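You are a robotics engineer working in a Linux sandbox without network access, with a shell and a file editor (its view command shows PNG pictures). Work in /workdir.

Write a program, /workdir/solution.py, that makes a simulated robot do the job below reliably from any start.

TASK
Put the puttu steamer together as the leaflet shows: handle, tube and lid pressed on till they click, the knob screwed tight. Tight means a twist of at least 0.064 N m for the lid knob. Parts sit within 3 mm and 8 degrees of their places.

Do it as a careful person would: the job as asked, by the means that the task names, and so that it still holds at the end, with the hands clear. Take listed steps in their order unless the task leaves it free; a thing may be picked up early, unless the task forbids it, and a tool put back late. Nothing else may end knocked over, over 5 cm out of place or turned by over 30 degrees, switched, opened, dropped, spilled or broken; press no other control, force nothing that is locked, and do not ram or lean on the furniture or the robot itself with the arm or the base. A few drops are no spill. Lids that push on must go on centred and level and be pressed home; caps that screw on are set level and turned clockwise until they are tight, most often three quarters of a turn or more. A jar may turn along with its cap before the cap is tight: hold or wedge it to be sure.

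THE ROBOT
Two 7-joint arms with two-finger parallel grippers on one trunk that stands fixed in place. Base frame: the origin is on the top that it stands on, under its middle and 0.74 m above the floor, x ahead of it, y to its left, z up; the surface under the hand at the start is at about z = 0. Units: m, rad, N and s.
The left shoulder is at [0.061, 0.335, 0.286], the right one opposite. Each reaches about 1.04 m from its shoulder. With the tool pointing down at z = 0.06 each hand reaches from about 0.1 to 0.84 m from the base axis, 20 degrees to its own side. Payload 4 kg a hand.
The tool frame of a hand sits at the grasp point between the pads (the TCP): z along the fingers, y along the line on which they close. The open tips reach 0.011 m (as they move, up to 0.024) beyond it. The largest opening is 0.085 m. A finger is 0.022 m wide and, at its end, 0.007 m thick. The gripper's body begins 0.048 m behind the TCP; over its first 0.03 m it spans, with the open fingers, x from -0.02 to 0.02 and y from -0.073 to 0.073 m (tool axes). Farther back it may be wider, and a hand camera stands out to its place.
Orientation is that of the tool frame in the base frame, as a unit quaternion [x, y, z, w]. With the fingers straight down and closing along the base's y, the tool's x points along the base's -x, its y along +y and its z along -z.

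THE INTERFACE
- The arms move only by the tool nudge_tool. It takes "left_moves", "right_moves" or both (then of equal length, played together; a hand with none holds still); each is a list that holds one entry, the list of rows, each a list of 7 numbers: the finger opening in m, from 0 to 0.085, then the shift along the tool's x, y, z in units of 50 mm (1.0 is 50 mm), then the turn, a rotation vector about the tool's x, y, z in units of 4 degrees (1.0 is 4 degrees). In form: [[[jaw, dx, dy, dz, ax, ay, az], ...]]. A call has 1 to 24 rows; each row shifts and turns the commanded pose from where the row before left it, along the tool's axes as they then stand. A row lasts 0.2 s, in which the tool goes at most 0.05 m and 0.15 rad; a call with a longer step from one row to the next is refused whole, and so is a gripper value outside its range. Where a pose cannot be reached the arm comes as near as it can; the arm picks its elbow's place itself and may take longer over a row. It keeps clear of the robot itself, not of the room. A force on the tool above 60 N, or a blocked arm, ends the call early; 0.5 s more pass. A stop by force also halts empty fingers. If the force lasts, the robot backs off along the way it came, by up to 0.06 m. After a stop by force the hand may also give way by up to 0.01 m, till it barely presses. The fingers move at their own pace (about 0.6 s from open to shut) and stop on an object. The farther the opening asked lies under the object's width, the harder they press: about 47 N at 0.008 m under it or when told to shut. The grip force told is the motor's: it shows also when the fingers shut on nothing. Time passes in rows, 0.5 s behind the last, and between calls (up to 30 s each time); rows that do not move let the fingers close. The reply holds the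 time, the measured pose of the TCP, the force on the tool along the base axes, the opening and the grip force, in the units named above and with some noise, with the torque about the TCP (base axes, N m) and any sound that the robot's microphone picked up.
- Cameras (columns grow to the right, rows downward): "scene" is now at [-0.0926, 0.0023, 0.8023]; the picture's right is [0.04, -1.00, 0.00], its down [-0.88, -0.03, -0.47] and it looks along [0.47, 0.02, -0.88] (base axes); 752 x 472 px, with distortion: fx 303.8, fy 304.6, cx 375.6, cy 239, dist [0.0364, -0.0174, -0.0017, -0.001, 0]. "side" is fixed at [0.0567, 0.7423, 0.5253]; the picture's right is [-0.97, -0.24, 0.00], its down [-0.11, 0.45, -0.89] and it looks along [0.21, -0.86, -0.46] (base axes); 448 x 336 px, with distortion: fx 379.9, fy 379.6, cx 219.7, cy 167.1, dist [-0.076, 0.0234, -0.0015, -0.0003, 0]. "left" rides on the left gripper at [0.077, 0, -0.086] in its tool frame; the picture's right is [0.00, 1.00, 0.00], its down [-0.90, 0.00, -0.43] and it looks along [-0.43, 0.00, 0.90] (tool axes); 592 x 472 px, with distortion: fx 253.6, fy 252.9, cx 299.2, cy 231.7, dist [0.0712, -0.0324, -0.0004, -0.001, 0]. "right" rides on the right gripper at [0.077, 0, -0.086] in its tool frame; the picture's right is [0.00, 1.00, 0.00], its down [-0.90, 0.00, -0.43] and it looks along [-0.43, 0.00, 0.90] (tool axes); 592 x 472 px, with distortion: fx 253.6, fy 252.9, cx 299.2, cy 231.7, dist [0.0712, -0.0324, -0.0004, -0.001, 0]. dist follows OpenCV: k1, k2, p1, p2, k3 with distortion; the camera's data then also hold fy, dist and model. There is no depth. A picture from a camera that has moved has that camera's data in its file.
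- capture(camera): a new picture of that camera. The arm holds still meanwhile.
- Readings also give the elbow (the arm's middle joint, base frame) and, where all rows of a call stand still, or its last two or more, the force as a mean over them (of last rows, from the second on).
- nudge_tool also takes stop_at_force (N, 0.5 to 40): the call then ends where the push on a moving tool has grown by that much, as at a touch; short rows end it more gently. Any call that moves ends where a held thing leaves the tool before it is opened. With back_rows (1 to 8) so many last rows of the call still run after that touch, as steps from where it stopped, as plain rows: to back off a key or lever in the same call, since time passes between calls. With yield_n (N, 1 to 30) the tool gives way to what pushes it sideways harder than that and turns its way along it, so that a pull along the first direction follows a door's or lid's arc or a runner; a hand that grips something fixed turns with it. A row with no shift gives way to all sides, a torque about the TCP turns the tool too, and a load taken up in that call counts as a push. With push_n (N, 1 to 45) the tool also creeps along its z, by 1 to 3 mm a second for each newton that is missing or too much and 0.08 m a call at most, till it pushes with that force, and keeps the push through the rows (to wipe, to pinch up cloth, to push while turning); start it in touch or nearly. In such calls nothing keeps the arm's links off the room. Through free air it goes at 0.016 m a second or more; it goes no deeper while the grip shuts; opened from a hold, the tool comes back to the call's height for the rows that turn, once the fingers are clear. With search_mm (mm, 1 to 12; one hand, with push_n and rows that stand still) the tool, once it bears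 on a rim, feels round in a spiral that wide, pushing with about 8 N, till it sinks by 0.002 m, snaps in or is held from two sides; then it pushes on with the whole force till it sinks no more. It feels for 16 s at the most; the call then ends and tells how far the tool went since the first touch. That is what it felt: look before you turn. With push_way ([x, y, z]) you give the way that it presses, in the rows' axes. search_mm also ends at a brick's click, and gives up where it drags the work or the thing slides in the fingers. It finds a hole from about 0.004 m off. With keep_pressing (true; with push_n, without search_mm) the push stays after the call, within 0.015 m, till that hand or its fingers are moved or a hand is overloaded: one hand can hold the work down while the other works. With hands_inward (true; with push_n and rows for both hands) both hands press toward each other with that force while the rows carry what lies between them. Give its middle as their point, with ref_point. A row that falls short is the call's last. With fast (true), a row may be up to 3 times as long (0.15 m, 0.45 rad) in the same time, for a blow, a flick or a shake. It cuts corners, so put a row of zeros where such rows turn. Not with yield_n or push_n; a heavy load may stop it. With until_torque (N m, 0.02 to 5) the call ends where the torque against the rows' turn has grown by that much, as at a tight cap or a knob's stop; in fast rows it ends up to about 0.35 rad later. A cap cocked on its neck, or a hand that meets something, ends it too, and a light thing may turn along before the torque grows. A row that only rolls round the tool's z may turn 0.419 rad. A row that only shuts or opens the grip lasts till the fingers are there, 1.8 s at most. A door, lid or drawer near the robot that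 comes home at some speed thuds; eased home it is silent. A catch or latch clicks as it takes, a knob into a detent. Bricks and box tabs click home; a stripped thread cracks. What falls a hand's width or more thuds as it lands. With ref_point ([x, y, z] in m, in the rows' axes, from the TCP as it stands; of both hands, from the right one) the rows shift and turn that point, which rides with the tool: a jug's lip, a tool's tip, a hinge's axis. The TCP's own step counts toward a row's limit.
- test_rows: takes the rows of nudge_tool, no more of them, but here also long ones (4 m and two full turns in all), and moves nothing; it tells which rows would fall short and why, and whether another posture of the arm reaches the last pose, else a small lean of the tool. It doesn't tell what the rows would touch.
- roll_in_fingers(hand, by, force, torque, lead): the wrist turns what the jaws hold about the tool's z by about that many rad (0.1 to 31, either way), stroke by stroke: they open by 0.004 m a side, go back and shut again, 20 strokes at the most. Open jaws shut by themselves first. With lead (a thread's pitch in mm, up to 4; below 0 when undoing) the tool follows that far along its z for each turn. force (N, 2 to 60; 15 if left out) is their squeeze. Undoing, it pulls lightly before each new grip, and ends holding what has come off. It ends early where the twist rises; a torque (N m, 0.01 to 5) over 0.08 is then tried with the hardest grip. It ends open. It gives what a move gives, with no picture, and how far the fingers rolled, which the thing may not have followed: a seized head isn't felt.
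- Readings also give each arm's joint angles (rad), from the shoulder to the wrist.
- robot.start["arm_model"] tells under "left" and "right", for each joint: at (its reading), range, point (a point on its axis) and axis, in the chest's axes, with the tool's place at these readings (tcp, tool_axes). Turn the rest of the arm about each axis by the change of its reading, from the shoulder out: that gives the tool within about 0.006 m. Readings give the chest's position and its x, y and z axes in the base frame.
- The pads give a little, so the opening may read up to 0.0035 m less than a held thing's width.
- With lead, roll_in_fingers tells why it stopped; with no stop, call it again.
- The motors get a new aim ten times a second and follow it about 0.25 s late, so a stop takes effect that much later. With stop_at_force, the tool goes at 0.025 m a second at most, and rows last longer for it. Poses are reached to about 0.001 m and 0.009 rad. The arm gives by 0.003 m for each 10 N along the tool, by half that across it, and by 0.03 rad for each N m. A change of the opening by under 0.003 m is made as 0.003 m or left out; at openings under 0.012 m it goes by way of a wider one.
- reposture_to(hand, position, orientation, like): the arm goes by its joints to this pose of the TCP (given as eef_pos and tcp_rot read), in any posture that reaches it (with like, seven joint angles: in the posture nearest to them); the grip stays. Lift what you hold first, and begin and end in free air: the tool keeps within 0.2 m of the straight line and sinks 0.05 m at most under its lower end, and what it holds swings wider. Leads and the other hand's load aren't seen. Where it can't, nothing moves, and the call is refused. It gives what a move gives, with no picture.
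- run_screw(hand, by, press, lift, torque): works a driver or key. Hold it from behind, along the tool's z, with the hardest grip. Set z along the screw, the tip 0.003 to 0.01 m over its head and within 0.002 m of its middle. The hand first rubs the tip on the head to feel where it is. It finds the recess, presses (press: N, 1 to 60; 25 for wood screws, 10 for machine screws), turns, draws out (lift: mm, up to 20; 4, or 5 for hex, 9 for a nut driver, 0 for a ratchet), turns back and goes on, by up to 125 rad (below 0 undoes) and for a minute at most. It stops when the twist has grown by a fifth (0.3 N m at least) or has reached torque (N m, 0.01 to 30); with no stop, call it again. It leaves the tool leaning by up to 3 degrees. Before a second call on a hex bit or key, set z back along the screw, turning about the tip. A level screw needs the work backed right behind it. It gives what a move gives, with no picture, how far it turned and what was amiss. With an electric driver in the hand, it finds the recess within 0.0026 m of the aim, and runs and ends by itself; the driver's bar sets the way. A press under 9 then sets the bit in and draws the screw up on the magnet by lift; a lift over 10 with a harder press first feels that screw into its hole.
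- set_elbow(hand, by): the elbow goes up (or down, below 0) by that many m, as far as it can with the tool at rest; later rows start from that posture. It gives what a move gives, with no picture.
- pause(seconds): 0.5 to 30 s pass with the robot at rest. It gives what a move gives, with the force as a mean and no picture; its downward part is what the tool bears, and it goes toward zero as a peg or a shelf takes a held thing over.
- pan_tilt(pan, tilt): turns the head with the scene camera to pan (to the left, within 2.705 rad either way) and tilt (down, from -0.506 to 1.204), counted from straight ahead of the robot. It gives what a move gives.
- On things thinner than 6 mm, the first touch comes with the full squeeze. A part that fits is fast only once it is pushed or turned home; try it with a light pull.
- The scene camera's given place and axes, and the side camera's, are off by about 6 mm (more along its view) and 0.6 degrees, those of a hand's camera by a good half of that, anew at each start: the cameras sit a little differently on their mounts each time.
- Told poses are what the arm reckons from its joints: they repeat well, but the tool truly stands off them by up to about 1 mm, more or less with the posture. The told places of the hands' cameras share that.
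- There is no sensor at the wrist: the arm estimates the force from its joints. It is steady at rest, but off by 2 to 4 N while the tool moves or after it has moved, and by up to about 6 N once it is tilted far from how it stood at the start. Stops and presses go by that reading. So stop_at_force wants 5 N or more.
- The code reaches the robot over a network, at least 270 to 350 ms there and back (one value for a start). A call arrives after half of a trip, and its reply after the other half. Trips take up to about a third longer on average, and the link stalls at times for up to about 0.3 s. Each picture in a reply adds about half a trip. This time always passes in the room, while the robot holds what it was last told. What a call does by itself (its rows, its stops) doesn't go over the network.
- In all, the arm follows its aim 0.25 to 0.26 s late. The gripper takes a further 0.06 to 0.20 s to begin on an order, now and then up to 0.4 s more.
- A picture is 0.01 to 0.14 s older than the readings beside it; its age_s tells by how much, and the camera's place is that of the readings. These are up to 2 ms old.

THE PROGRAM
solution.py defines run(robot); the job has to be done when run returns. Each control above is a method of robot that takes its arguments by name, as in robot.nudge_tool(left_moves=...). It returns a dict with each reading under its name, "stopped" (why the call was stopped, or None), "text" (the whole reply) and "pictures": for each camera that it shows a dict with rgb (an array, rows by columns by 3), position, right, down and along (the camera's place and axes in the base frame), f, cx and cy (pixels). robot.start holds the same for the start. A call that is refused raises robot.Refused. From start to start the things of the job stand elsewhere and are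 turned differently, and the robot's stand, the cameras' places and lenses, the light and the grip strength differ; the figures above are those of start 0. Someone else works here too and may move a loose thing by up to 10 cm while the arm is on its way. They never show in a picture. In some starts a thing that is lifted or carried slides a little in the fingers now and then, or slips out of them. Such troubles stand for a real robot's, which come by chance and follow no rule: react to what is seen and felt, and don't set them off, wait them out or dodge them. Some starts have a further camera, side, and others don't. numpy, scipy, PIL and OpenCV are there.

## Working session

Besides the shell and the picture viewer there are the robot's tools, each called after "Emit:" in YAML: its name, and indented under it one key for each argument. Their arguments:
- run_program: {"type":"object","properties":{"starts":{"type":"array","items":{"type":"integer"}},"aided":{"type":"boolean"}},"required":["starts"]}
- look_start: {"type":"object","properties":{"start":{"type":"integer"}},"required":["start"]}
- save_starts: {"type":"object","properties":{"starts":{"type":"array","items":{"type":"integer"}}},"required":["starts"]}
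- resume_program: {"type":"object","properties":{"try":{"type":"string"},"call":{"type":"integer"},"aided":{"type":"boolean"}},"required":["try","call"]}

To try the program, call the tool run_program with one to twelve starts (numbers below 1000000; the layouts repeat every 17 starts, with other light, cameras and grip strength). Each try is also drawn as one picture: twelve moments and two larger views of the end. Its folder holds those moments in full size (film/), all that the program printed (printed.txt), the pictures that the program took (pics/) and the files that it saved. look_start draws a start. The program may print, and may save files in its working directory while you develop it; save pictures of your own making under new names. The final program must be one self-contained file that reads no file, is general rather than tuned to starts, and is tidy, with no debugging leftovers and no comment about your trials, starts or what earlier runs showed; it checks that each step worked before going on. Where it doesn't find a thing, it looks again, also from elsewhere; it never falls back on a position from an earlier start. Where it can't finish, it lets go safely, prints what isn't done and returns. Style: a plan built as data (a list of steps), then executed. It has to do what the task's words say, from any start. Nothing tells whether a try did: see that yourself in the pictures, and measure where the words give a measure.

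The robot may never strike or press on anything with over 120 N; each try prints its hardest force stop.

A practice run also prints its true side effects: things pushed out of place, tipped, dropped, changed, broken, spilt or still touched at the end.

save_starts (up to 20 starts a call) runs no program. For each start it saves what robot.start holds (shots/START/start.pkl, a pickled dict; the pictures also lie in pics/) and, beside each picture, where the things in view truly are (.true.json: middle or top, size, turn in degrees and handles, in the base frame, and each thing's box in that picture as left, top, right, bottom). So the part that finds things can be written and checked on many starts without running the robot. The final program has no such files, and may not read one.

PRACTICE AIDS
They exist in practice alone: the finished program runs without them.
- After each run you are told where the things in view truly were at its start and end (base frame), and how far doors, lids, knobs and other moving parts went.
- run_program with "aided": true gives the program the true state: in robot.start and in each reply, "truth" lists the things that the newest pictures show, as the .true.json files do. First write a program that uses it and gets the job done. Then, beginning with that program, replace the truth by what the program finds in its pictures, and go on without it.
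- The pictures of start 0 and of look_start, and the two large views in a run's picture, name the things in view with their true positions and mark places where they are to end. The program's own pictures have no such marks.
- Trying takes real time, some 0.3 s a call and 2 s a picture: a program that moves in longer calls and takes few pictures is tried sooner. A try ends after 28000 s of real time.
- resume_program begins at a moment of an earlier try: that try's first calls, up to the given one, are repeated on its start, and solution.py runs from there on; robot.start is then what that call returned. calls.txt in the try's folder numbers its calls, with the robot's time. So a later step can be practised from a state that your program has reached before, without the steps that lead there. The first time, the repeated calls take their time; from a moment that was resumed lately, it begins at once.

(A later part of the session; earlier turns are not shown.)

View /tmp/s.png

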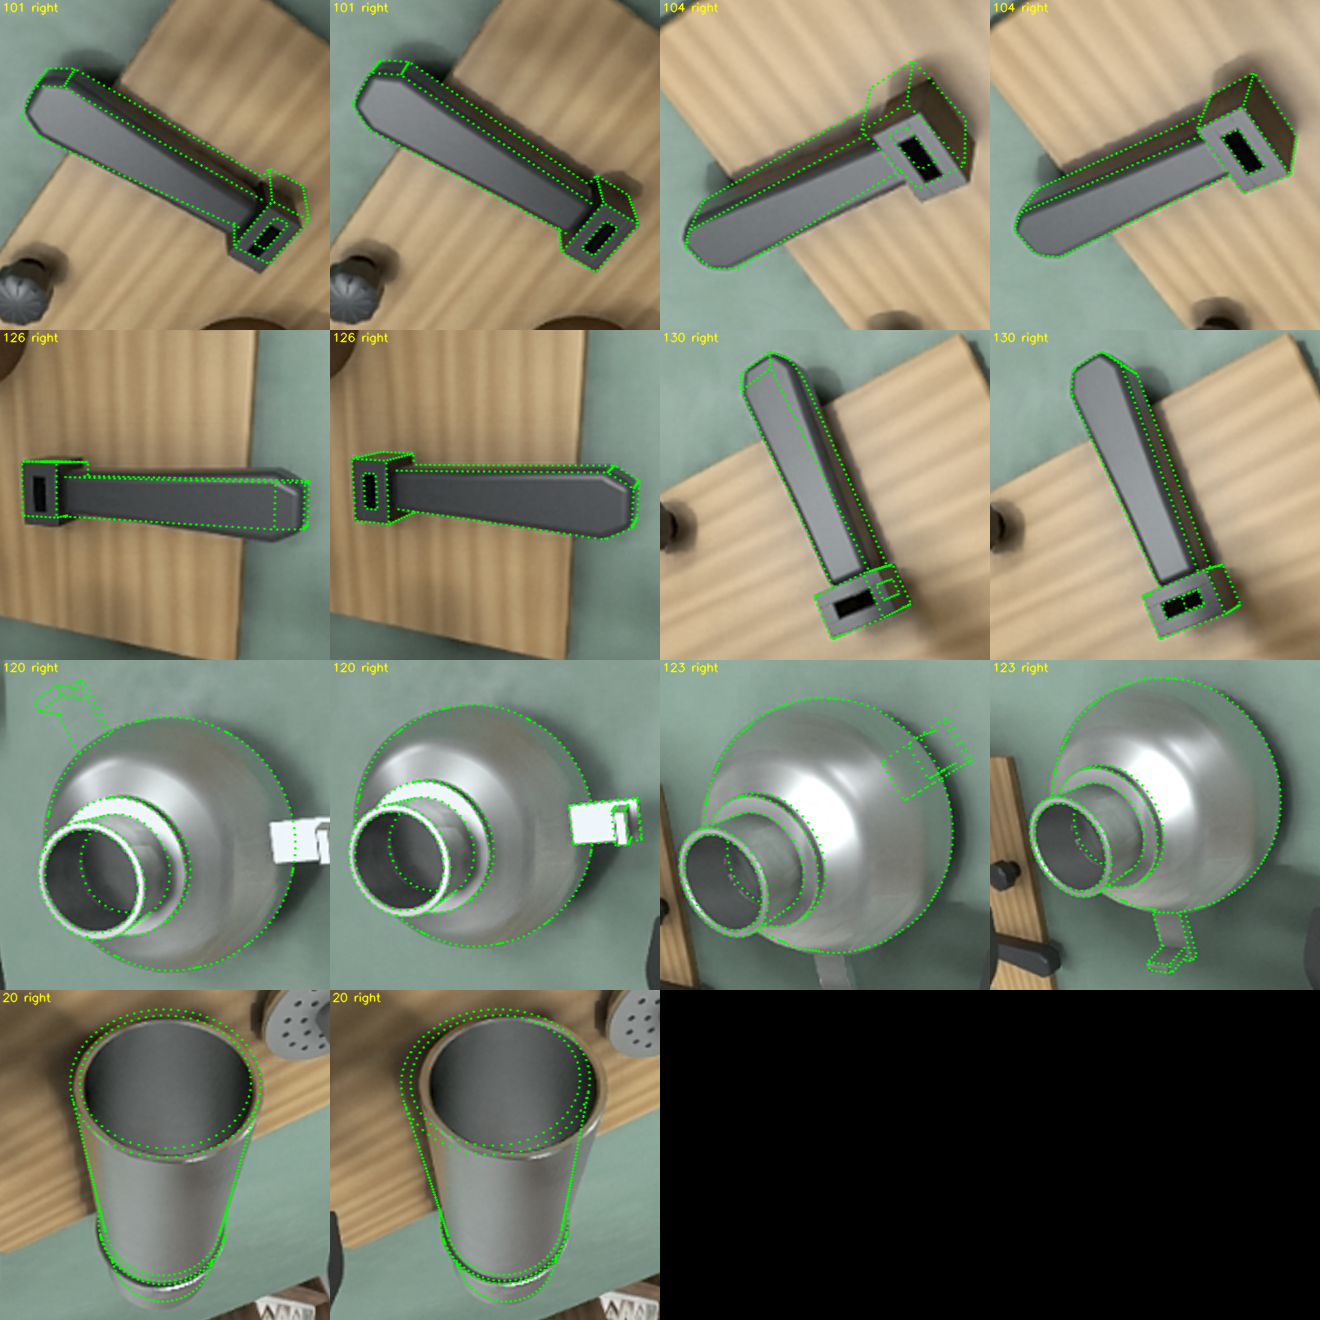

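```bash
cd /workdir && wc -l src/*.py && cat src/a_head.py src/b_solids.py src/c_parts.py
```

```text
   104 src/a_head.py
   205 src/b_solids.py
    93 src/c_parts.py
    79 src/d_kin.py
    82 src/e_hand.py
    71 src/f_room.py
   290 src/g_arm.py
   123 src/h_view.py
   126 src/i_fit.py
   132 src/j_search.py
    85 src/k_look.py
   204 src/l_eyes.py
   184 src/m_hands.py
   261 src/n_job.py
    49 src/o_plan.py
  2088 total
import contextlib
import functools
import itertools
from collections import namedtuple

import cv2
import numpy as np
from scipy.spatial.distance import cdist
from scipy.spatial.transform import Rotation

MM = 0.001
DEG = np.pi / 180
X, Y, Z = np.eye(3)
HANDS = ("left", "right")


# ---------------------------------------------------------------- rigid poses

def length(v):
    return np.sqrt(np.einsum("...i,...i", v, v))


def unit(v):
    v = np.asarray(v, float)
    return v / np.maximum(length(v), 1e-12)[..., None]


def pose(p=(0, 0, 0), R=np.eye(3)):
    """A pose, or a stack of them, from places and axes."""
    T = np.zeros(np.broadcast_shapes(np.shape(p)[:-1], np.shape(R)[:-2]) + (4, 4))
    T[..., :3, :3], T[..., :3, 3], T[..., 3, 3] = R, p, 1
    return T


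def rotation(rotvec):
    return cv2.Rodrigues(np.asarray(rotvec, float).reshape(3, 1))[0]


def rotvec(R):
    return Rotation.from_matrix(R[:3, :3]).as_rotvec()


def turn(axis, angle):
    return pose(R=rotation(np.asarray(axis, float) * angle))


def twist(v):
    """The pose of a small motion: three shifts, then a rotation vector."""
    return pose(v[:3], rotation(v[3:6]))


def untwist(T):
    return np.r_[T[:3, 3], rotvec(T)]


def inverse(T):
    return pose(-T[:3, :3].T @ T[:3, 3], T[:3, :3].T)


def apply(T, points):
    return np.asarray(points) @ T[:3, :3].T + T[:3, 3]


def shifted(T, d):
    """One pose or a stack of them, moved by d in the base's axes."""
    return pose(T[..., :3, 3] + d, T[..., :3, :3])


def backed(T, distance):
    """One pose or a stack of them, moved back along its own z."""
    return T @ pose(-distance * Z)


def angle_between(a, b):
    return np.arccos(np.clip(np.sum(unit(a) * unit(b), axis=-1), -1, 1))


def swing(a, b):
    """The least rotation that takes direction a to direction b."""
    axis = np.cross(a, b)
    if length(axis) < 1e-9:
        axis = np.cross(a, X if abs(unit(a)[0]) < 0.9 else Y)
    return rotation(unit(axis) * angle_between(a, b))


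def frame(z, x):
    """Axes whose z is given and whose x is as near to the given x as can be."""
    z = unit(z)
    y = unit(np.cross(z, x))
    return np.stack(np.broadcast_arrays(np.cross(y, z), y, z), -1)


def heading(angle):
    return np.stack([np.cos(angle), np.sin(angle), 0.0 * angle], -1)


def gap(A, B):
    """The distance and the angle between two poses."""
    return length(A[:3, 3] - B[:3, 3]), length(rotvec(A[:3, :3].T @ B[:3, :3]))


def between(A, B, s):
    R = A[:3, :3] @ rotation(s * rotvec(A[:3, :3].T @ B[:3, :3]))
    return pose((1 - s) * A[:3, 3] + s * B[:3, 3], R)


# ---------------------------------------------------------------- solids

class Outline:
    """A plane figure (loops of corners, in m, solid on their left) with its signed distance."""

    RIM = 25 * MM

    def __init__(self, *loops):
        self.loops = [np.asarray(loop, float) for loop in loops]
        corners = np.vstack(self.loops)
        self.low, self.high = corners.min(0) - self.RIM, corners.max(0) + self.RIM
        self.cell = max(0.2 * MM, np.sqrt(np.prod(self.high - self.low)) / 500)
        solid = np.zeros(np.ceil((self.high - self.low) / self.cell).astype(int)[::-1] + 2, np.uint8)
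        cv2.fillPoly(solid, [np.round((loop - self.low) / self.cell * 16).astype(np.int32)
                             for loop in self.loops], 1, shift=4)
        outside, inside = (cv2.distanceTransform(m, cv2.DIST_L2, cv2.DIST_MASK_PRECISE)
                           for m in (1 - solid, solid))
        self.table = np.where(solid, 1 - inside, outside) * self.cell

    def distance(self, q):
        near = np.clip(q, self.low, self.high)
        cell = ((near - self.low) / self.cell + 0.5).astype(int)
        d, beyond = self.table[cell[..., 1], cell[..., 0]], length(q - near)
        return np.where(beyond > 0, np.sqrt(d * d + beyond * (beyond + 2 * self.RIM)), d)


def outward(a, b):
    d = unit(b - a)
    return np.stack([d[..., 1], -d[..., 0]], -1)


def spaced(a, b, pitch):
    count = int(np.ceil(length(b - a) / pitch))
    return a + np.outer((np.arange(count) + 0.5) / count, b - a)


class Lathe:
    """A solid of revolution about z, from the (radius, height) corners of its section in mm."""

    def __init__(self, section):
        self.a = np.array(section, float) * MM
        self.b = np.roll(self.a, -1, 0)
        self.outline = Outline(np.where(self.a[:, :1] > 0, self.a, self.a - [5 * MM, 0]))

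    def distance(self, p):
        return self.outline.distance(np.stack([np.hypot(p[..., 0], p[..., 1]), p[..., 2]], -1))

    @functools.cache
    def lines(self, pitch):
        """Rows of (angle, radius, height, normals before and after) on the rims, and of points on the flanks."""
        rims, flanks = [], []
        normals = outward(self.a, self.b)
        for a, b, before, n in zip(self.a, self.b, np.roll(normals, 1, 0), normals):
            if a[0] > 0:
                angles = np.linspace(0, 2 * np.pi, max(12, int(2 * np.pi * a[0] / pitch)), endpoint=False)
                rims += [(angle, *a, *before, *n) for angle in angles]
            if min(a[0], b[0]) > 0 and n[0] > 0.1:
                flanks += [(*p, *n) for p in spaced(a, b, pitch)]
        return np.array(rims).T, np.array(flanks).T

    def edges(self, eye, pitch):
        """Points, directions and outward normals of the sharp rims, and of the outline seen from eye."""
        (angle, r, z, ar, az, br, bz), (fr, fz, nr, nz) = self.lines(pitch)
        out = eye[0] * np.cos(angle) + eye[1] * np.sin(angle) - r
        grazed = (ar * out + az * (eye[2] - z)) * (br * out + bz * (eye[2] - z)) < 0
        keep = grazed | (ar * br + az * bz < np.cos(35 * DEG))
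        found = [self.ring(angle[keep], r[keep], z[keep], unit(np.c_[ar + br, az + bz][keep]).T)]
        c = (nr * fr - nz * (eye[2] - fz)) / (nr * max(np.hypot(*eye[:2]), 1e-6))
        ok = abs(c) < 0.98
        for side in (-1, 1):
            angle = np.arctan2(eye[1], eye[0]) + side * np.arccos(c[ok])
            found.append(self.ring(angle, fr[ok], fz[ok], (nr[ok], nz[ok]), (-nz[ok], nr[ok])))
        return [np.vstack(column) for column in zip(*found)]

    @staticmethod
    def ring(angle, r, z, normal=(0, 0), way=None):
        c, s, one = np.cos(angle), np.sin(angle), np.ones_like(angle)
        along = (-s, c, 0 * one) if way is None else (way[0] * c, way[0] * s, way[1] * one)
        return [np.column_stack(v) for v in
                ((r * c, r * s, z * one), along, (normal[0] * c, normal[0] * s, normal[1] * one))]

    def skin(self, pitch):
        section = np.vstack([self.a] + [spaced(a, b, pitch) for a, b in zip(self.a, self.b) if a[0] + b[0] > 0])
        return np.vstack([self.ring(np.linspace(0, 2 * np.pi, 1 + int(2 * np.pi * r / pitch), False), r, z)[0]
                          for r, z in section])

    def pieces(self, pitch):
        """Sets of points whose hulls together hold the solid."""
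        points = self.skin(pitch)
        cuts = np.linspace(points[:, 2].min(), points[:, 2].max(), 2 + len(self.a) // 5)
        return [points[(points[:, 2] > a - pitch) & (points[:, 2] < b + pitch)] for a, b in itertools.pairwise(cuts)]


class Prism:
    """A plane figure (loops of corners in mm) drawn out along z between two heights in mm."""

    def __init__(self, loops, low, high):
        self.outline = Outline(*(np.array(loop, float) * MM for loop in loops))
        self.low, self.high = low * MM, high * MM

    def distance(self, p):
        flat = self.outline.distance(p[..., :2])
        tall = np.maximum(self.low - p[..., 2], p[..., 2] - self.high)
        return np.minimum(np.maximum(flat, tall), 0) + np.hypot(np.maximum(flat, 0), np.maximum(tall, 0))

    @functools.cache
    def lines(self, pitch):
        found = []
        for loop in self.outline.loops:
            for before, a, b in zip(np.roll(loop, 1, 0), loop, np.roll(loop, -1, 0)):
                n, m = np.r_[outward(a, b), 0], np.r_[outward(before, a), 0]
                lines = [(np.r_[a, self.low], np.r_[b, self.low], n - Z),
                         (np.r_[a, self.high], np.r_[b, self.high], n + Z)]
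                if np.cross(m, n)[2] > 0.5:
                    lines.append((np.r_[a, self.low], np.r_[a, self.high], n + m))
                found += [(p, unit(q1 - q0), unit(normal))
                          for q0, q1, normal in lines for p in spaced(q0, q1, pitch)]
        return list(np.array(found).transpose(1, 0, 2))

    def edges(self, eye, pitch):
        return self.lines(pitch)

    def skin(self, pitch):
        corners = np.vstack(self.outline.loops)
        spans = zip(np.r_[corners.min(0), self.low], np.r_[corners.max(0), self.high])
        grid = np.stack(np.meshgrid(*(np.linspace(a, b, 2 + int((b - a) / pitch)) for a, b in spans)), -1)
        grid = grid.reshape(-1, 3)
        return np.vstack([grid[abs(self.distance(grid) + pitch / 2) < pitch / 2 + self.outline.cell],
                          self.lines(pitch)[0]])

    def pieces(self, pitch):
        return [np.vstack([self.lines(pitch)[0], *([(*p, self.low), (*p, self.high)] for p in self.outline.loops[0])])]


def rectangle(x0, x1, y0, y1):
    return [(x0, y0), (x1, y0), (x1, y1), (x0, y1)]


def block(x0, x1, y0, y1, z0, z1):
    return Prism([rectangle(x0, x1, y0, y1)], z0, z1)


class Moved:
    """A solid at a pose."""

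    def __init__(self, solid, T):
        self.solid, self.T, self.back = solid, T, inverse(T)

    def distance(self, p):
        return self.solid.distance(apply(self.back, p))

    def edges(self, eye, pitch):
        points, ways, normals = self.solid.edges(apply(self.back, eye), pitch)
        return apply(self.T, points), ways @ self.T[:3, :3].T, normals @ self.T[:3, :3].T

    def skin(self, pitch):
        return apply(self.T, self.solid.skin(pitch))

    def pieces(self, pitch):
        return [apply(self.T, piece) for piece in self.solid.pieces(pitch)]


class Shape:
    """A rigid thing made of solids."""

    def __init__(self, *solids, pitch=4 * MM):
        self.solids, self.skins = solids, {}
        self.points = self.skin(pitch)
        self.corners = [piece for s in solids for piece in s.pieces(2 * pitch)]
        self.centre = (self.points.min(0) + self.points.max(0)) / 2
        self.radius = length(self.points - self.centre).max() + MM

    def distance(self, p):
        return np.min([s.distance(p) for s in self.solids], 0)

    def edges(self, eye, pitch):
        return [np.vstack(column) for column in zip(*(s.edges(eye, pitch) for s in self.solids))]

    def skin(self, pitch):
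        if pitch not in self.skins:
            self.skins[pitch] = np.vstack([s.skin(pitch) for s in self.solids])
        return self.skins[pitch]

    def pieces(self, pitch):
        return self.corners

    def hides(self, points, eye):
        """Which points have some of this shape between them and the eye (all in its own axes)."""
        way = unit(eye - points)
        mid = np.sum((self.centre - points) * way, 1)
        room = self.radius ** 2 - np.sum((self.centre - points) ** 2, 1) + mid ** 2
        half = np.sqrt(np.maximum(room, 0))
        t, end = np.maximum(mid - half, 0), np.minimum(mid + half, length(eye - points))
        hidden = np.zeros(len(points), bool)
        live = np.flatnonzero((room > 0) & (t < end))
        for step in range(40):
            if not len(live):
                break
            d = self.distance(points[live] + way[live] * t[live, None])
            hidden[live] = d <= 0
            t[live] += np.maximum(d, (0.6 + 0.1 * step) * MM)
            live = live[(d > 0) & (t[live] < end[live])]
        return hidden


# ---------------------------------------------------------------- the steamer's parts (sizes in mm)

def pipe(inner, outer, height):
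    return Lathe([(inner, 0), (outer, 0), (outer, height), (inner, height)])


SHAPES = {
    "pot": Shape(
        Lathe([(0, 0), (42, 0), (52, 6), (60, 14), (64, 24), (65, 34), (63.6, 44), (60.3, 54), (54, 64), (47.5, 72),
               (36, 79), (28, 82), (30, 82), (30, 87.5), (23, 87.5), (23, 112), (20.2, 112), (20.2, 85.5), (0, 85.5)]),
        block(59, 88, -9, 9, 52.5, 57.7), block(79.4, 84.4, -7, 7, 57.7, 75.6)),
    "handle": Shape(
        Prism([rectangle(-8, 8, -13, 13), rectangle(-2.9, 2.9, -7.4, 7.4)[::-1]], 0, 22),
        Prism([[(8, -8), (93, -12.1), (102, -7), (102, 7), (93, 12.1), (8, 8)]], 0, 16)),
    "ring": Shape(pipe(23.2, 29, 9)),
    "disc": Shape(Lathe([(0, 0), (18.5, 0), (18.5, 6.7), (22.3, 6.7), (22.3, 9), (6, 9), (6, 25), (0, 25)])),
    "tube": Shape(Lathe([(23.4, 0), (26, 0), (26, 38), (28.4, 38), (28.4, 42.5), (26, 42.5), (26, 140), (23.4, 140)])),
    "sleeve": Shape(pipe(26.7, 30, 58)),
    "lid": Shape(Lathe([(26.4, 0), (29.4, 0), (29.4, 12), (2.5, 12), (2.5, 20), (0, 20), (0, 10), (26.4, 10)])),
    "knob": Shape(Lathe([(2.8, 0), (7.7, 0), (7.7, 10), (12.6, 10), (12.6, 19.7), (0, 22), (0, 9), (2.8, 9)])),
    "board": Shape(block(-85, 85, -125, 125, 0, 10), pitch=20 * MM),
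    "leaflet": Shape(Moved(Prism([[(0, 0), (191, 0), (135, 265)]], -210, 210), turn(X, 90 * DEG)), pitch=20 * MM),
}

FINISHES = {"leaflet": "paper", "pot": "steel", "tube": "steel", "ring": "orange", "sleeve": "brown",
            "handle": "black", "lid": "steel", "disc": "steel", "knob": "black", "board": "board"}
THINGS = ("leaflet", "pot", "tube", "ring", "sleeve", "handle", "lid", "disc", "knob")
STANDING = ("leaflet", "pot", "board")
ROUND = ("ring", "disc", "tube", "sleeve", "lid", "knob")


def swerve(name, A, B):
    """By how much two poses of a thing differ in their turn; a round part's turn about its own axis is none."""
    angle = angle_between(A[:3, 2], B[:3, 2]) if name in ROUND else gap(A, B)[1]
    return min(angle, np.pi - angle) if name in ("ring", "sleeve") else angle


def tipped(tilts, step):
    """The axes of a round part at these tilts, in directions a step apart (degrees)."""
    return [rotation(heading(angle) * tilt * DEG) for tilt in tilts
            for angle in np.linspace(0, 2 * np.pi, max(1, round(360 * np.sin(tilt * DEG) / step)), endpoint=False)]


def turned(yaws, rolls=(0,)):
    return [rotation(Z * yaw * DEG) @ rotation(X * roll * DEG) for roll in rolls for yaw in yaws]


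WAYS_TO_LIE = {
    "leaflet": turned(range(-18, 19, 3)), "board": turned(range(0, 180, 5)), "pot": turned(range(0, 360, 10)),
    "handle": turned(range(0, 360, 12), (0, 90, 180, 270)), "tube": tipped((0, 91, 180), 8),
    "ring": tipped((0, 18, 36), 16), "sleeve": tipped((0, 14, 90), 15), "lid": tipped((0, 18, 36, 90, 162), 18),
    "disc": tipped((0, 28, 60, 135, 160), 22), "knob": tipped((0, 25, 66, 90, 155, 180), 24),
}

# Where each part goes: how far out from the pot's axis; the height of its foot where it begins to engage, where it
# can be let go and where it is home; and by how much it may stand higher since it is soft.
Seat = namedtuple("Seat", "out entry loose home give", defaults=(0,))
SEATS = {name: Seat(*np.array(sizes) * MM) for name, sizes in {
    "handle": (82, 75.6, 61.5, 58), "ring": (0, 112, 109.5, 87.5, 3), "disc": (0, 112, 105.3, 105.3),
    "tube": (0, 114.3, 98, 97), "sleeve": (0, 237, 139.5, 139.5), "lid": (0, 237, 228.3, 227),
    "knob": (0, 248, 243.5, 239.5)}.items()}

# Where the pads may meet a thing: the point between them, its width there, the opening to come with, how far the
# tips go past the point, the fingers' leans from straight down (degrees, the most wanted first) and a cost.
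Pinch = namedtuple("Pinch", "point width opening bite leans cost closing way", defaults=(0, Y, -Z))
PINCHES = {
    "handle": [Pinch((0, 0, 15), 26, 46, 6, (0, 20, -20, 45, -45, 135, 180, 225)),
               Pinch((55, 0, 8), 21, 44, 4, (0, 45, -45, 135, 180, 225), 2),
               Pinch((55, 0, 8), 16, 40, 5, (0, 30, -30, 150, 180, 210), 2, Z, Y)],
    "ring": [Pinch((0, 26.1, 5), 7, 25, 2.7, (0,)), Pinch((0, 26.1, 5), 7, 25, 2.7, (20,), 6)],
    "disc": [Pinch((0, 0, 19), 12, 32, 6, (0, 20, 45, 70, 90)), Pinch((0, 0, 3), 37, 60, 3, (180, 160, 135), 2),
             Pinch((0, 0, 8), 44.6, 66, 4, (0, 30, 60, 90, 120, 150, 180), 3)],
    "tube": [Pinch((0, 0, 100), 52, 85, 12, (60, 75, 45, 90, 120)), Pinch((0, 0, 130), 52, 80, 10, (0, 25)),
             Pinch((0, 0, 72), 52, 85, 12, (75, 60, 90, 120), 1), Pinch((0, 0, 14), 52, 80, 10, (180, 135, 90), 2)],
    "sleeve": [Pinch((0, 0, 50), 60, 82, 8, (0, 25)), Pinch((0, 0, 36), 60, 85, 9, (45, 65, 90, 120), 1)],
    "lid": [Pinch((0, 0, 7), 58.8, 82, 4, (0, 180)), Pinch((0, 0, 7), 58.8, 82, 6, (45, 90, 135), 2)],
    "knob": [Pinch((0, 0, 16), 26, 46, 4.5, (0, 25, 45, 65)), Pinch((0, 0, 5), 15.4, 38, 2.5, (180, 160, 135), 2),
             Pinch((0, 0, 15), 26, 46, 4, (90, 135, 180), 3)],
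    "neck": [Pinch((0, 0, 102), 46, 70, 6, (25, 40, 55))],
    "shaft": [Pinch((145, 0, 66), 21, 44, 6, (0, 30, -30, 55))],
    "stack": [Pinch((0, 0, 119), 52, 80, 10, (70, 80)), Pinch((0, 0, 212), 52, 80, 10, (90, 80), 1)],
}

# Where the other hand holds the steamer while a part is felt onto its seat.
HOLDS = {"handle": "neck", "ring": "shaft", "disc": "shaft", "tube": "shaft", "sleeve": "stack", "lid": "stack",
         "knob": "stack"}

# How the fingertips press a part home: their opening and the height of its top over its foot.
Press = namedtuple("Press", "opening top")
PRESSES = {"handle": Press(0, 22 * MM), "ring": Press(49 * MM, 8.5 * MM), "tube": Press(42 * MM, 140 * MM),
           "lid": Press(30 * MM, 12 * MM)}
```

```bash
cd /workdir && cat src/h_view.py src/i_fit.py
```

```text
# ---------------------------------------------------------------- pictures

class View:
    """A picture with its camera's data and the robot's balls as they then stood."""

    def __init__(self, picture, camera, told, mounts, balls):
        self.camera, self.told, self.mounts = camera, told, mounts
        self.image = cv2.GaussianBlur(picture["rgb"].astype(np.float32), (0, 0), 0.6)
        self.size = np.array(self.image.shape[1::-1])
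        self.focal = np.array([picture["f"], picture.get("fy", picture["f"])])
        self.centre = np.array([picture["cx"], picture["cy"]])
        self.lens = np.array(picture.get("dist", np.zeros(5)), float)
        self.balls = balls[length(balls[:, :3] - apply(told, -5 * MM * Z)) > balls[:, 3] + 16 * MM]

    pose = property(lambda self: self.told @ self.mounts[self.camera])
    eye = property(lambda self: self.pose[:3, 3])

    def project(self, points, camera=None):
        """The pixels of these points; those far outside the field of view get pixels outside the picture."""
        p = apply(inverse(self.pose if camera is None else camera), points)
        x, y = np.moveaxis(p[..., :2] / np.maximum(p[..., 2:], 1e-4), -1, 0)
        r = np.minimum(x * x + y * y, 2.5)
        k1, k2, p1, p2, k3 = self.lens
        gain = 1 + r * (k1 + r * (k2 + r * k3))
        x, y = np.clip(x, -2, 2), np.clip(y, -2, 2)
        bent = (x * gain + 2 * p1 * x * y + p2 * (r + 2 * x * x), y * gain + p1 * (r + 2 * y * y) + 2 * p2 * x * y)
        return np.stack(bent, -1) * self.focal + self.centre

    def rays(self, pixels):
        K = np.array([[self.focal[0], 0, self.centre[0]], [0, self.focal[1], self.centre[1]], [0, 0, 1]])
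        flat = cv2.undistortPoints(np.array(pixels, float).reshape(-1, 1, 2), K, self.lens).reshape(-1, 2)
        return unit(np.c_[flat, np.ones(len(flat))] @ self.pose[:3, :3].T)

    def onto(self, pixels, height):
        """Where the rays through these pixels meet a level plane."""
        rays = self.rays(pixels)
        return self.eye + rays * (height - self.eye[2]) / np.minimum(rays[:, 2:], -0.02)

    def shows(self, points, border=4):
        """Which points are in the picture and not behind the robot."""
        pixels = self.project(points)
        inside = ((pixels > border) & (pixels < self.size - 1 - border)).all(-1)
        return inside & ~screened(points, self.eye, self.balls)

    @staticmethod
    def sample(layer, pixels, way=cv2.INTER_LINEAR, border=cv2.BORDER_CONSTANT):
        return cv2.remap(layer, np.ascontiguousarray(pixels, np.float32), None, way, borderMode=border)

    def contrast(self):
        """The change of colour from pixel to pixel that makes a clear edge."""
        grain = np.median(length(np.diff(self.image[::4], axis=1)))
        return max(0.1 * np.percentile(self.image[::4, ::4], 70), 5 * grain)

    def spread_out(self, measure):
        """A layer over the whole picture, from a measure taken at every third pixel."""
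        pixels = np.stack(np.meshgrid(*(np.arange(1, side + 1, 3) for side in self.size)), -1)
        coarse = np.float32(measure(pixels.reshape(-1, 2))).reshape(pixels.shape[:2])
        return cv2.resize(coarse, None, fx=3, fy=3)[:self.size[1], :self.size[0]]

    def unmasked(self):
        """One where the picture shows something other than the robot."""
        offsets = self.balls[:, :3] - self.eye
        cones = np.cos(np.arcsin(np.minimum((self.balls[:, 3] + 3 * MM) / length(offsets), 0.9)) + 0.015)
        axes = np.float32(unit(offsets) / cones[:, None]).T
        return self.spread_out(lambda pixels: (np.float32(self.rays(pixels)) @ axes).max(1) < 1)

    def within(self, low, high):
        """One where the picture looks onto the table's plane between two corners."""
        def inside(pixels):
            places = self.onto(pixels, 0)[:, :2]
            return ((places > low) & (places < high)).all(1)
        return self.spread_out(inside)

    def cover(self, shape, T):
        """One inside the rough outline of a shape."""
        layer = np.zeros(self.size[::-1], np.float32)
        for corners in shape.corners:
            hull = cv2.convexHull(np.int32(np.round(self.project(apply(T, corners)))))
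            cv2.fillConvexPoly(layer, hull, 1)
            cv2.polylines(layer, [hull], True, 1, 4)
        return layer

    def finishes(self):
        """For each finish, how much each pixel looks like it; the table's green sets the white balance."""
        red, green, blue = np.moveaxis(np.log(cv2.GaussianBlur(self.image, (0, 0), 0.6) + 4), -1, 0)
        pink, warm, light = (red + blue) / 2 - green, (red - blue) / 2, (red + green + blue) / 3
        table = (self.unmasked * self.within((0, -0.55), (0.65, 0.6)) > 0.9) & (warm < 0.15)
        table = table & (pink < np.percentile(pink[table], 10) + 0.04) if table.sum() > 500 else pink < -0.08
        pink, warm = (layer - np.median(layer[table]) if table.any() else layer for layer in (pink, warm))
        cool, grey, red = 1 - ramp(warm, 0.13, 0.2), ramp(pink, 0.04, 0.09), pink + warm
        ground = (1 - cool * grey) * (1 - ramp(red, 0.43, 0.5)) * self.unmasked
        shade = blurred(ground * light, 24) + 0.02 * np.average(light, weights=ground + 1e-6)
        light = light - shade / (blurred(ground, 24) + 0.02)
        orange = ramp(red + 0.25 * np.minimum(light, 0), 0.46, 0.58)
        brown = ramp(red - 0.1 * light, 0.46, 0.54) * np.maximum(ramp(-light, 0.05, 0.35), orange)
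        found = {"table": cool * (1 - grey), "orange": orange, "brown": brown * (1 - 0.4 * orange),
                 "board": (1 - cool) * (1 - brown) * ramp(light, -1.0, -0.6), "paper": cool * grey,
                 "steel": cool * grey * (0.5 + 0.5 * ramp(light, -0.7, -0.3)),
                 "black": np.maximum(cool * grey * ramp(-light, 0.0, 0.35),
                                     ramp(-light, 0.8, 1.2) * (1 - ramp(red, 0.38, 0.48)))}
        return {name: np.float32(layer) for name, layer in found.items()}


def ramp(x, low, high):
    return np.clip((x - low) / (high - low), 0, 1)


def blurred(layer, width):
    small = cv2.resize(np.float32(layer), None, fx=0.25, fy=0.25, interpolation=cv2.INTER_AREA)
    return cv2.resize(cv2.GaussianBlur(small, (0, 0), width / 4), layer.shape[::-1])


def screened(points, eye, balls, margin=1.5 * MM):
    """Which points have one of the balls between them and the eye."""
    centres, way = balls[:, :3] - eye, points - eye
    along = np.clip(unit(way) @ centres.T, 0, length(way)[:, None])
    off = np.sum(centres ** 2, 1) - 2 * along * (unit(way) @ centres.T) + along ** 2
    return (off < (balls[:, 3] + margin) ** 2).any(1)


# ---------------------------------------------------------------- fitting shapes to the edges in pictures

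LOOSE = np.array([0.02] * 3 + [0.4] * 3)
UPRIGHT = np.array([0.02, 0.02, 0.2 * MM, 0.1 * DEG, 0.1 * DEG, 0.4])
UNMOVED = np.array([2 * MM, 2 * MM, 0.2 * MM, 0.1 * DEG, 0.1 * DEG, 0.2 * DEG])
GRIPPED = np.array([4 * MM, 0.3 * MM, 4 * MM, 0.2 * DEG, 8 * DEG, 0.3 * DEG])
SHAKE = np.array([0.4 * MM] * 3 + [0.1 * DEG] * 3)
MOUNTING = np.array([4 * MM] * 3 + [0.6 * DEG] * 3)

Edges = namedtuple("Edges", "points ways spacing")
Trace = namedtuple("Trace", "points slopes misses clarity")


class Body:
    """A shape at a supposed pose, with how far it may be off (shifts, then turns, along the given axes)."""

    def __init__(self, shape, T, spread=LOOSE, axes=np.eye(3)):
        self.shape, self.T, self.spread, self.axes = shape, T, spread, axes
        self.moved = np.zeros(6)
        self.evidence, self.support, self.weakest, self.likeness, self.lead = 0.0, 0.0, 0.0, 1.0, np.inf

    centre = property(lambda self: apply(self.T, self.shape.centre))
    likely = property(lambda self: self.support > 0.22 and self.likeness > 0.25)
    plain = property(lambda self: self.support > 0.3 and self.weakest > 0.18 and self.likeness > 0.25)
    sure = property(lambda self: self.plain and self.support > 0.4)

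    def shift(self, step):
        middle = pose(self.centre, self.axes)
        self.T = middle @ twist(step) @ inverse(middle) @ self.T
        self.moved += step

    def edges(self, view, others):
        """The edges that this view should show, in the shape's own axes."""
        eye = apply(inverse(self.T), view.eye)
        pixel = length(eye - self.shape.centre) / view.focal[0]
        pitch = MM * 1.5 ** np.ceil(np.log(max(2.5 * pixel, self.shape.radius / 40) / MM) / np.log(1.5))
        points, ways, normals = self.shape.edges(eye, pitch)
        keep = np.flatnonzero(~self.shape.hides(points + 0.5 * MM * normals, eye))
        keep = keep[view.shows(apply(self.T, points[keep]))]
        for shape, T in others:
            back = inverse(T)
            keep = keep[~shape.hides(apply(back @ self.T, points[keep] + 0.7 * MM * normals[keep]), apply(back, view.eye))]
        return Edges(points[keep], ways[keep], pitch / pixel)


def trace(view, camera, T, edges, reach):
    """Pair each edge point with an edge of the picture within reach (pixels), measured across it."""
    points, ways = apply(T, edges.points), edges.ways @ T[:3, :3].T
    pixels = view.project(points, camera)
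    along = view.project(points + 0.1 * MM * ways, camera) - pixels
    across = unit(along[:, ::-1] * (-1, 1))
    slopes = np.column_stack([np.sum((view.project(points + 0.1 * MM * axis, camera) - pixels) * across, 1)
                              for axis in np.eye(3)]) / (0.1 * MM)
    steps = np.arange(-reach - 1, reach + 1.1, 0.5)
    line = pixels[:, None] + across[:, None] * steps[:, None]
    colours = sum(view.sample(view.image, line + k * unit(along)[:, None], cv2.INTER_CUBIC, cv2.BORDER_REPLICATE)
                  for k in (-1, 0, 1)) / 3
    change = length(colours[:, 2:] - colours[:, :-2]) / view.contrast
    before, here, after = change[:, :-2], change[:, 1:-1], change[:, 2:]
    peaks = (here >= before) & (here > after) & (here > 0.25)
    merit = peaks * np.sqrt(np.minimum(here, 3)) * np.exp(-2 * (steps[2:-2] / reach) ** 2)
    best = np.arange(len(points)), merit.argmax(1)
    a, b, c = before[best], here[best], after[best]
    misses = steps[2:-2][best[1]] + 0.25 * (a - c) / np.minimum(a - 2 * b + c, -1e-6)
    seen_side_on = np.minimum(length(along) / (0.1 * MM) / np.maximum(length(slopes), 1e-6), 1)
    return Trace(points, slopes, misses * peaks[best], np.minimum(b, 1) * peaks[best] * seen_side_on)


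def leverage(t, centre, axes):
    """How far the traced points cross their edges for shifts along these axes and turns about the centre."""
    return np.c_[t.slopes @ axes, np.cross(t.points - centre, t.slopes) @ axes]


def fit(bodies, views, others=(), reaches=(6, 5, 4, 3, 2, 2), calibrate=False):
    """Move the bodies (and, to calibrate, the cameras' mounts) till their edges lie on the pictures' edges."""
    cameras = sorted({view.camera for view in views}) if calibrate else []
    first_shake, first_mount = len(bodies), len(bodies) + len(views)
    spread = np.array([body.spread for body in bodies] + [SHAKE] * len(views) + [MOUNTING] * len(cameras))
    shakes, pairs = np.zeros((len(views), 6)), list(itertools.product(range(len(bodies)), range(len(views))))
    for turn_number, reach in enumerate(reaches):
        if turn_number % 3 == 0:
            edges = {(i, j): bodies[i].edges(views[j], [*others, *((b.shape, b.T) for b in bodies if b is not bodies[i])])
                     for i, j in pairs}
            edges = {pair: found for pair, found in edges.items() if len(found.points)}
        if not edges:
            return
        traces, rows = [], []
        for (i, j), found in edges.items():
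            camera = views[j].pose @ twist(shakes[j])
            traces.append(t := trace(views[j], camera, bodies[i].T, found, reach))
            rows.append(J := np.zeros((len(t.points), len(spread), 6)))
            J[:, i] = leverage(t, bodies[i].centre, bodies[i].axes)
            J[:, first_shake + j] = -leverage(t, camera[:3, 3], camera[:3, :3])
            if calibrate:
                J[:, first_mount + cameras.index(views[j].camera)] = J[:, first_shake + j]
        J = np.vstack(rows).reshape(-1, spread.size) * spread.ravel()
        misses, clarity = (np.concatenate([getattr(t, name) for t in traces]) for name in ("misses", "clarity"))
        mounts = [untwist(views[0].mounts[camera]) for camera in cameras]
        so_far = (np.vstack([*(body.moved for body in bodies), *shakes, *mounts]) / spread).ravel()
        step = np.zeros(spread.size)
        for width in np.geomspace(reach, max(reach / 4, 0.5), 5):
            weights = clarity / (1 + ((misses - J @ step) / width) ** 2) ** 2
            stiffness = (J.T * weights) @ J + np.eye(spread.size)
            step = np.linalg.solve(stiffness, J.T @ (weights * misses) - so_far)
        hits = clarity * np.exp(-((misses - J @ step) / 0.7) ** 2)
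        step = step.reshape(-1, 6) * spread
        for body, d in zip(bodies, step):
            body.shift(d)
        shakes += step[first_shake:first_mount]
        for camera, d in zip(cameras, step[first_mount:]):
            views[0].mounts[camera] = views[0].mounts[camera] @ twist(d)
    hits = dict(zip(edges, np.split(hits, np.cumsum([len(t.points) for t in traces]))))
    for i, body in enumerate(bodies):
        mine = [(hits[i, j], edges[i, j].spacing) for j in range(len(views)) if (i, j) in edges]
        body.support = sum(h.sum() for h, _ in mine) / max(sum(len(h) for h, _ in mine), 20)
        body.weakest = min((h.mean() for h, _ in mine if len(h) > 25), default=body.support)
        body.evidence = sum((h - 0.3).sum() * spacing for h, spacing in mine)


def best_fit(bodies, views, others=()):
    """Of several guesses at one thing, the one that ends up fitting best."""
    for body in bodies:
        fit([body], views, others)
    return max(bodies, key=lambda body: body.evidence, default=None)
```

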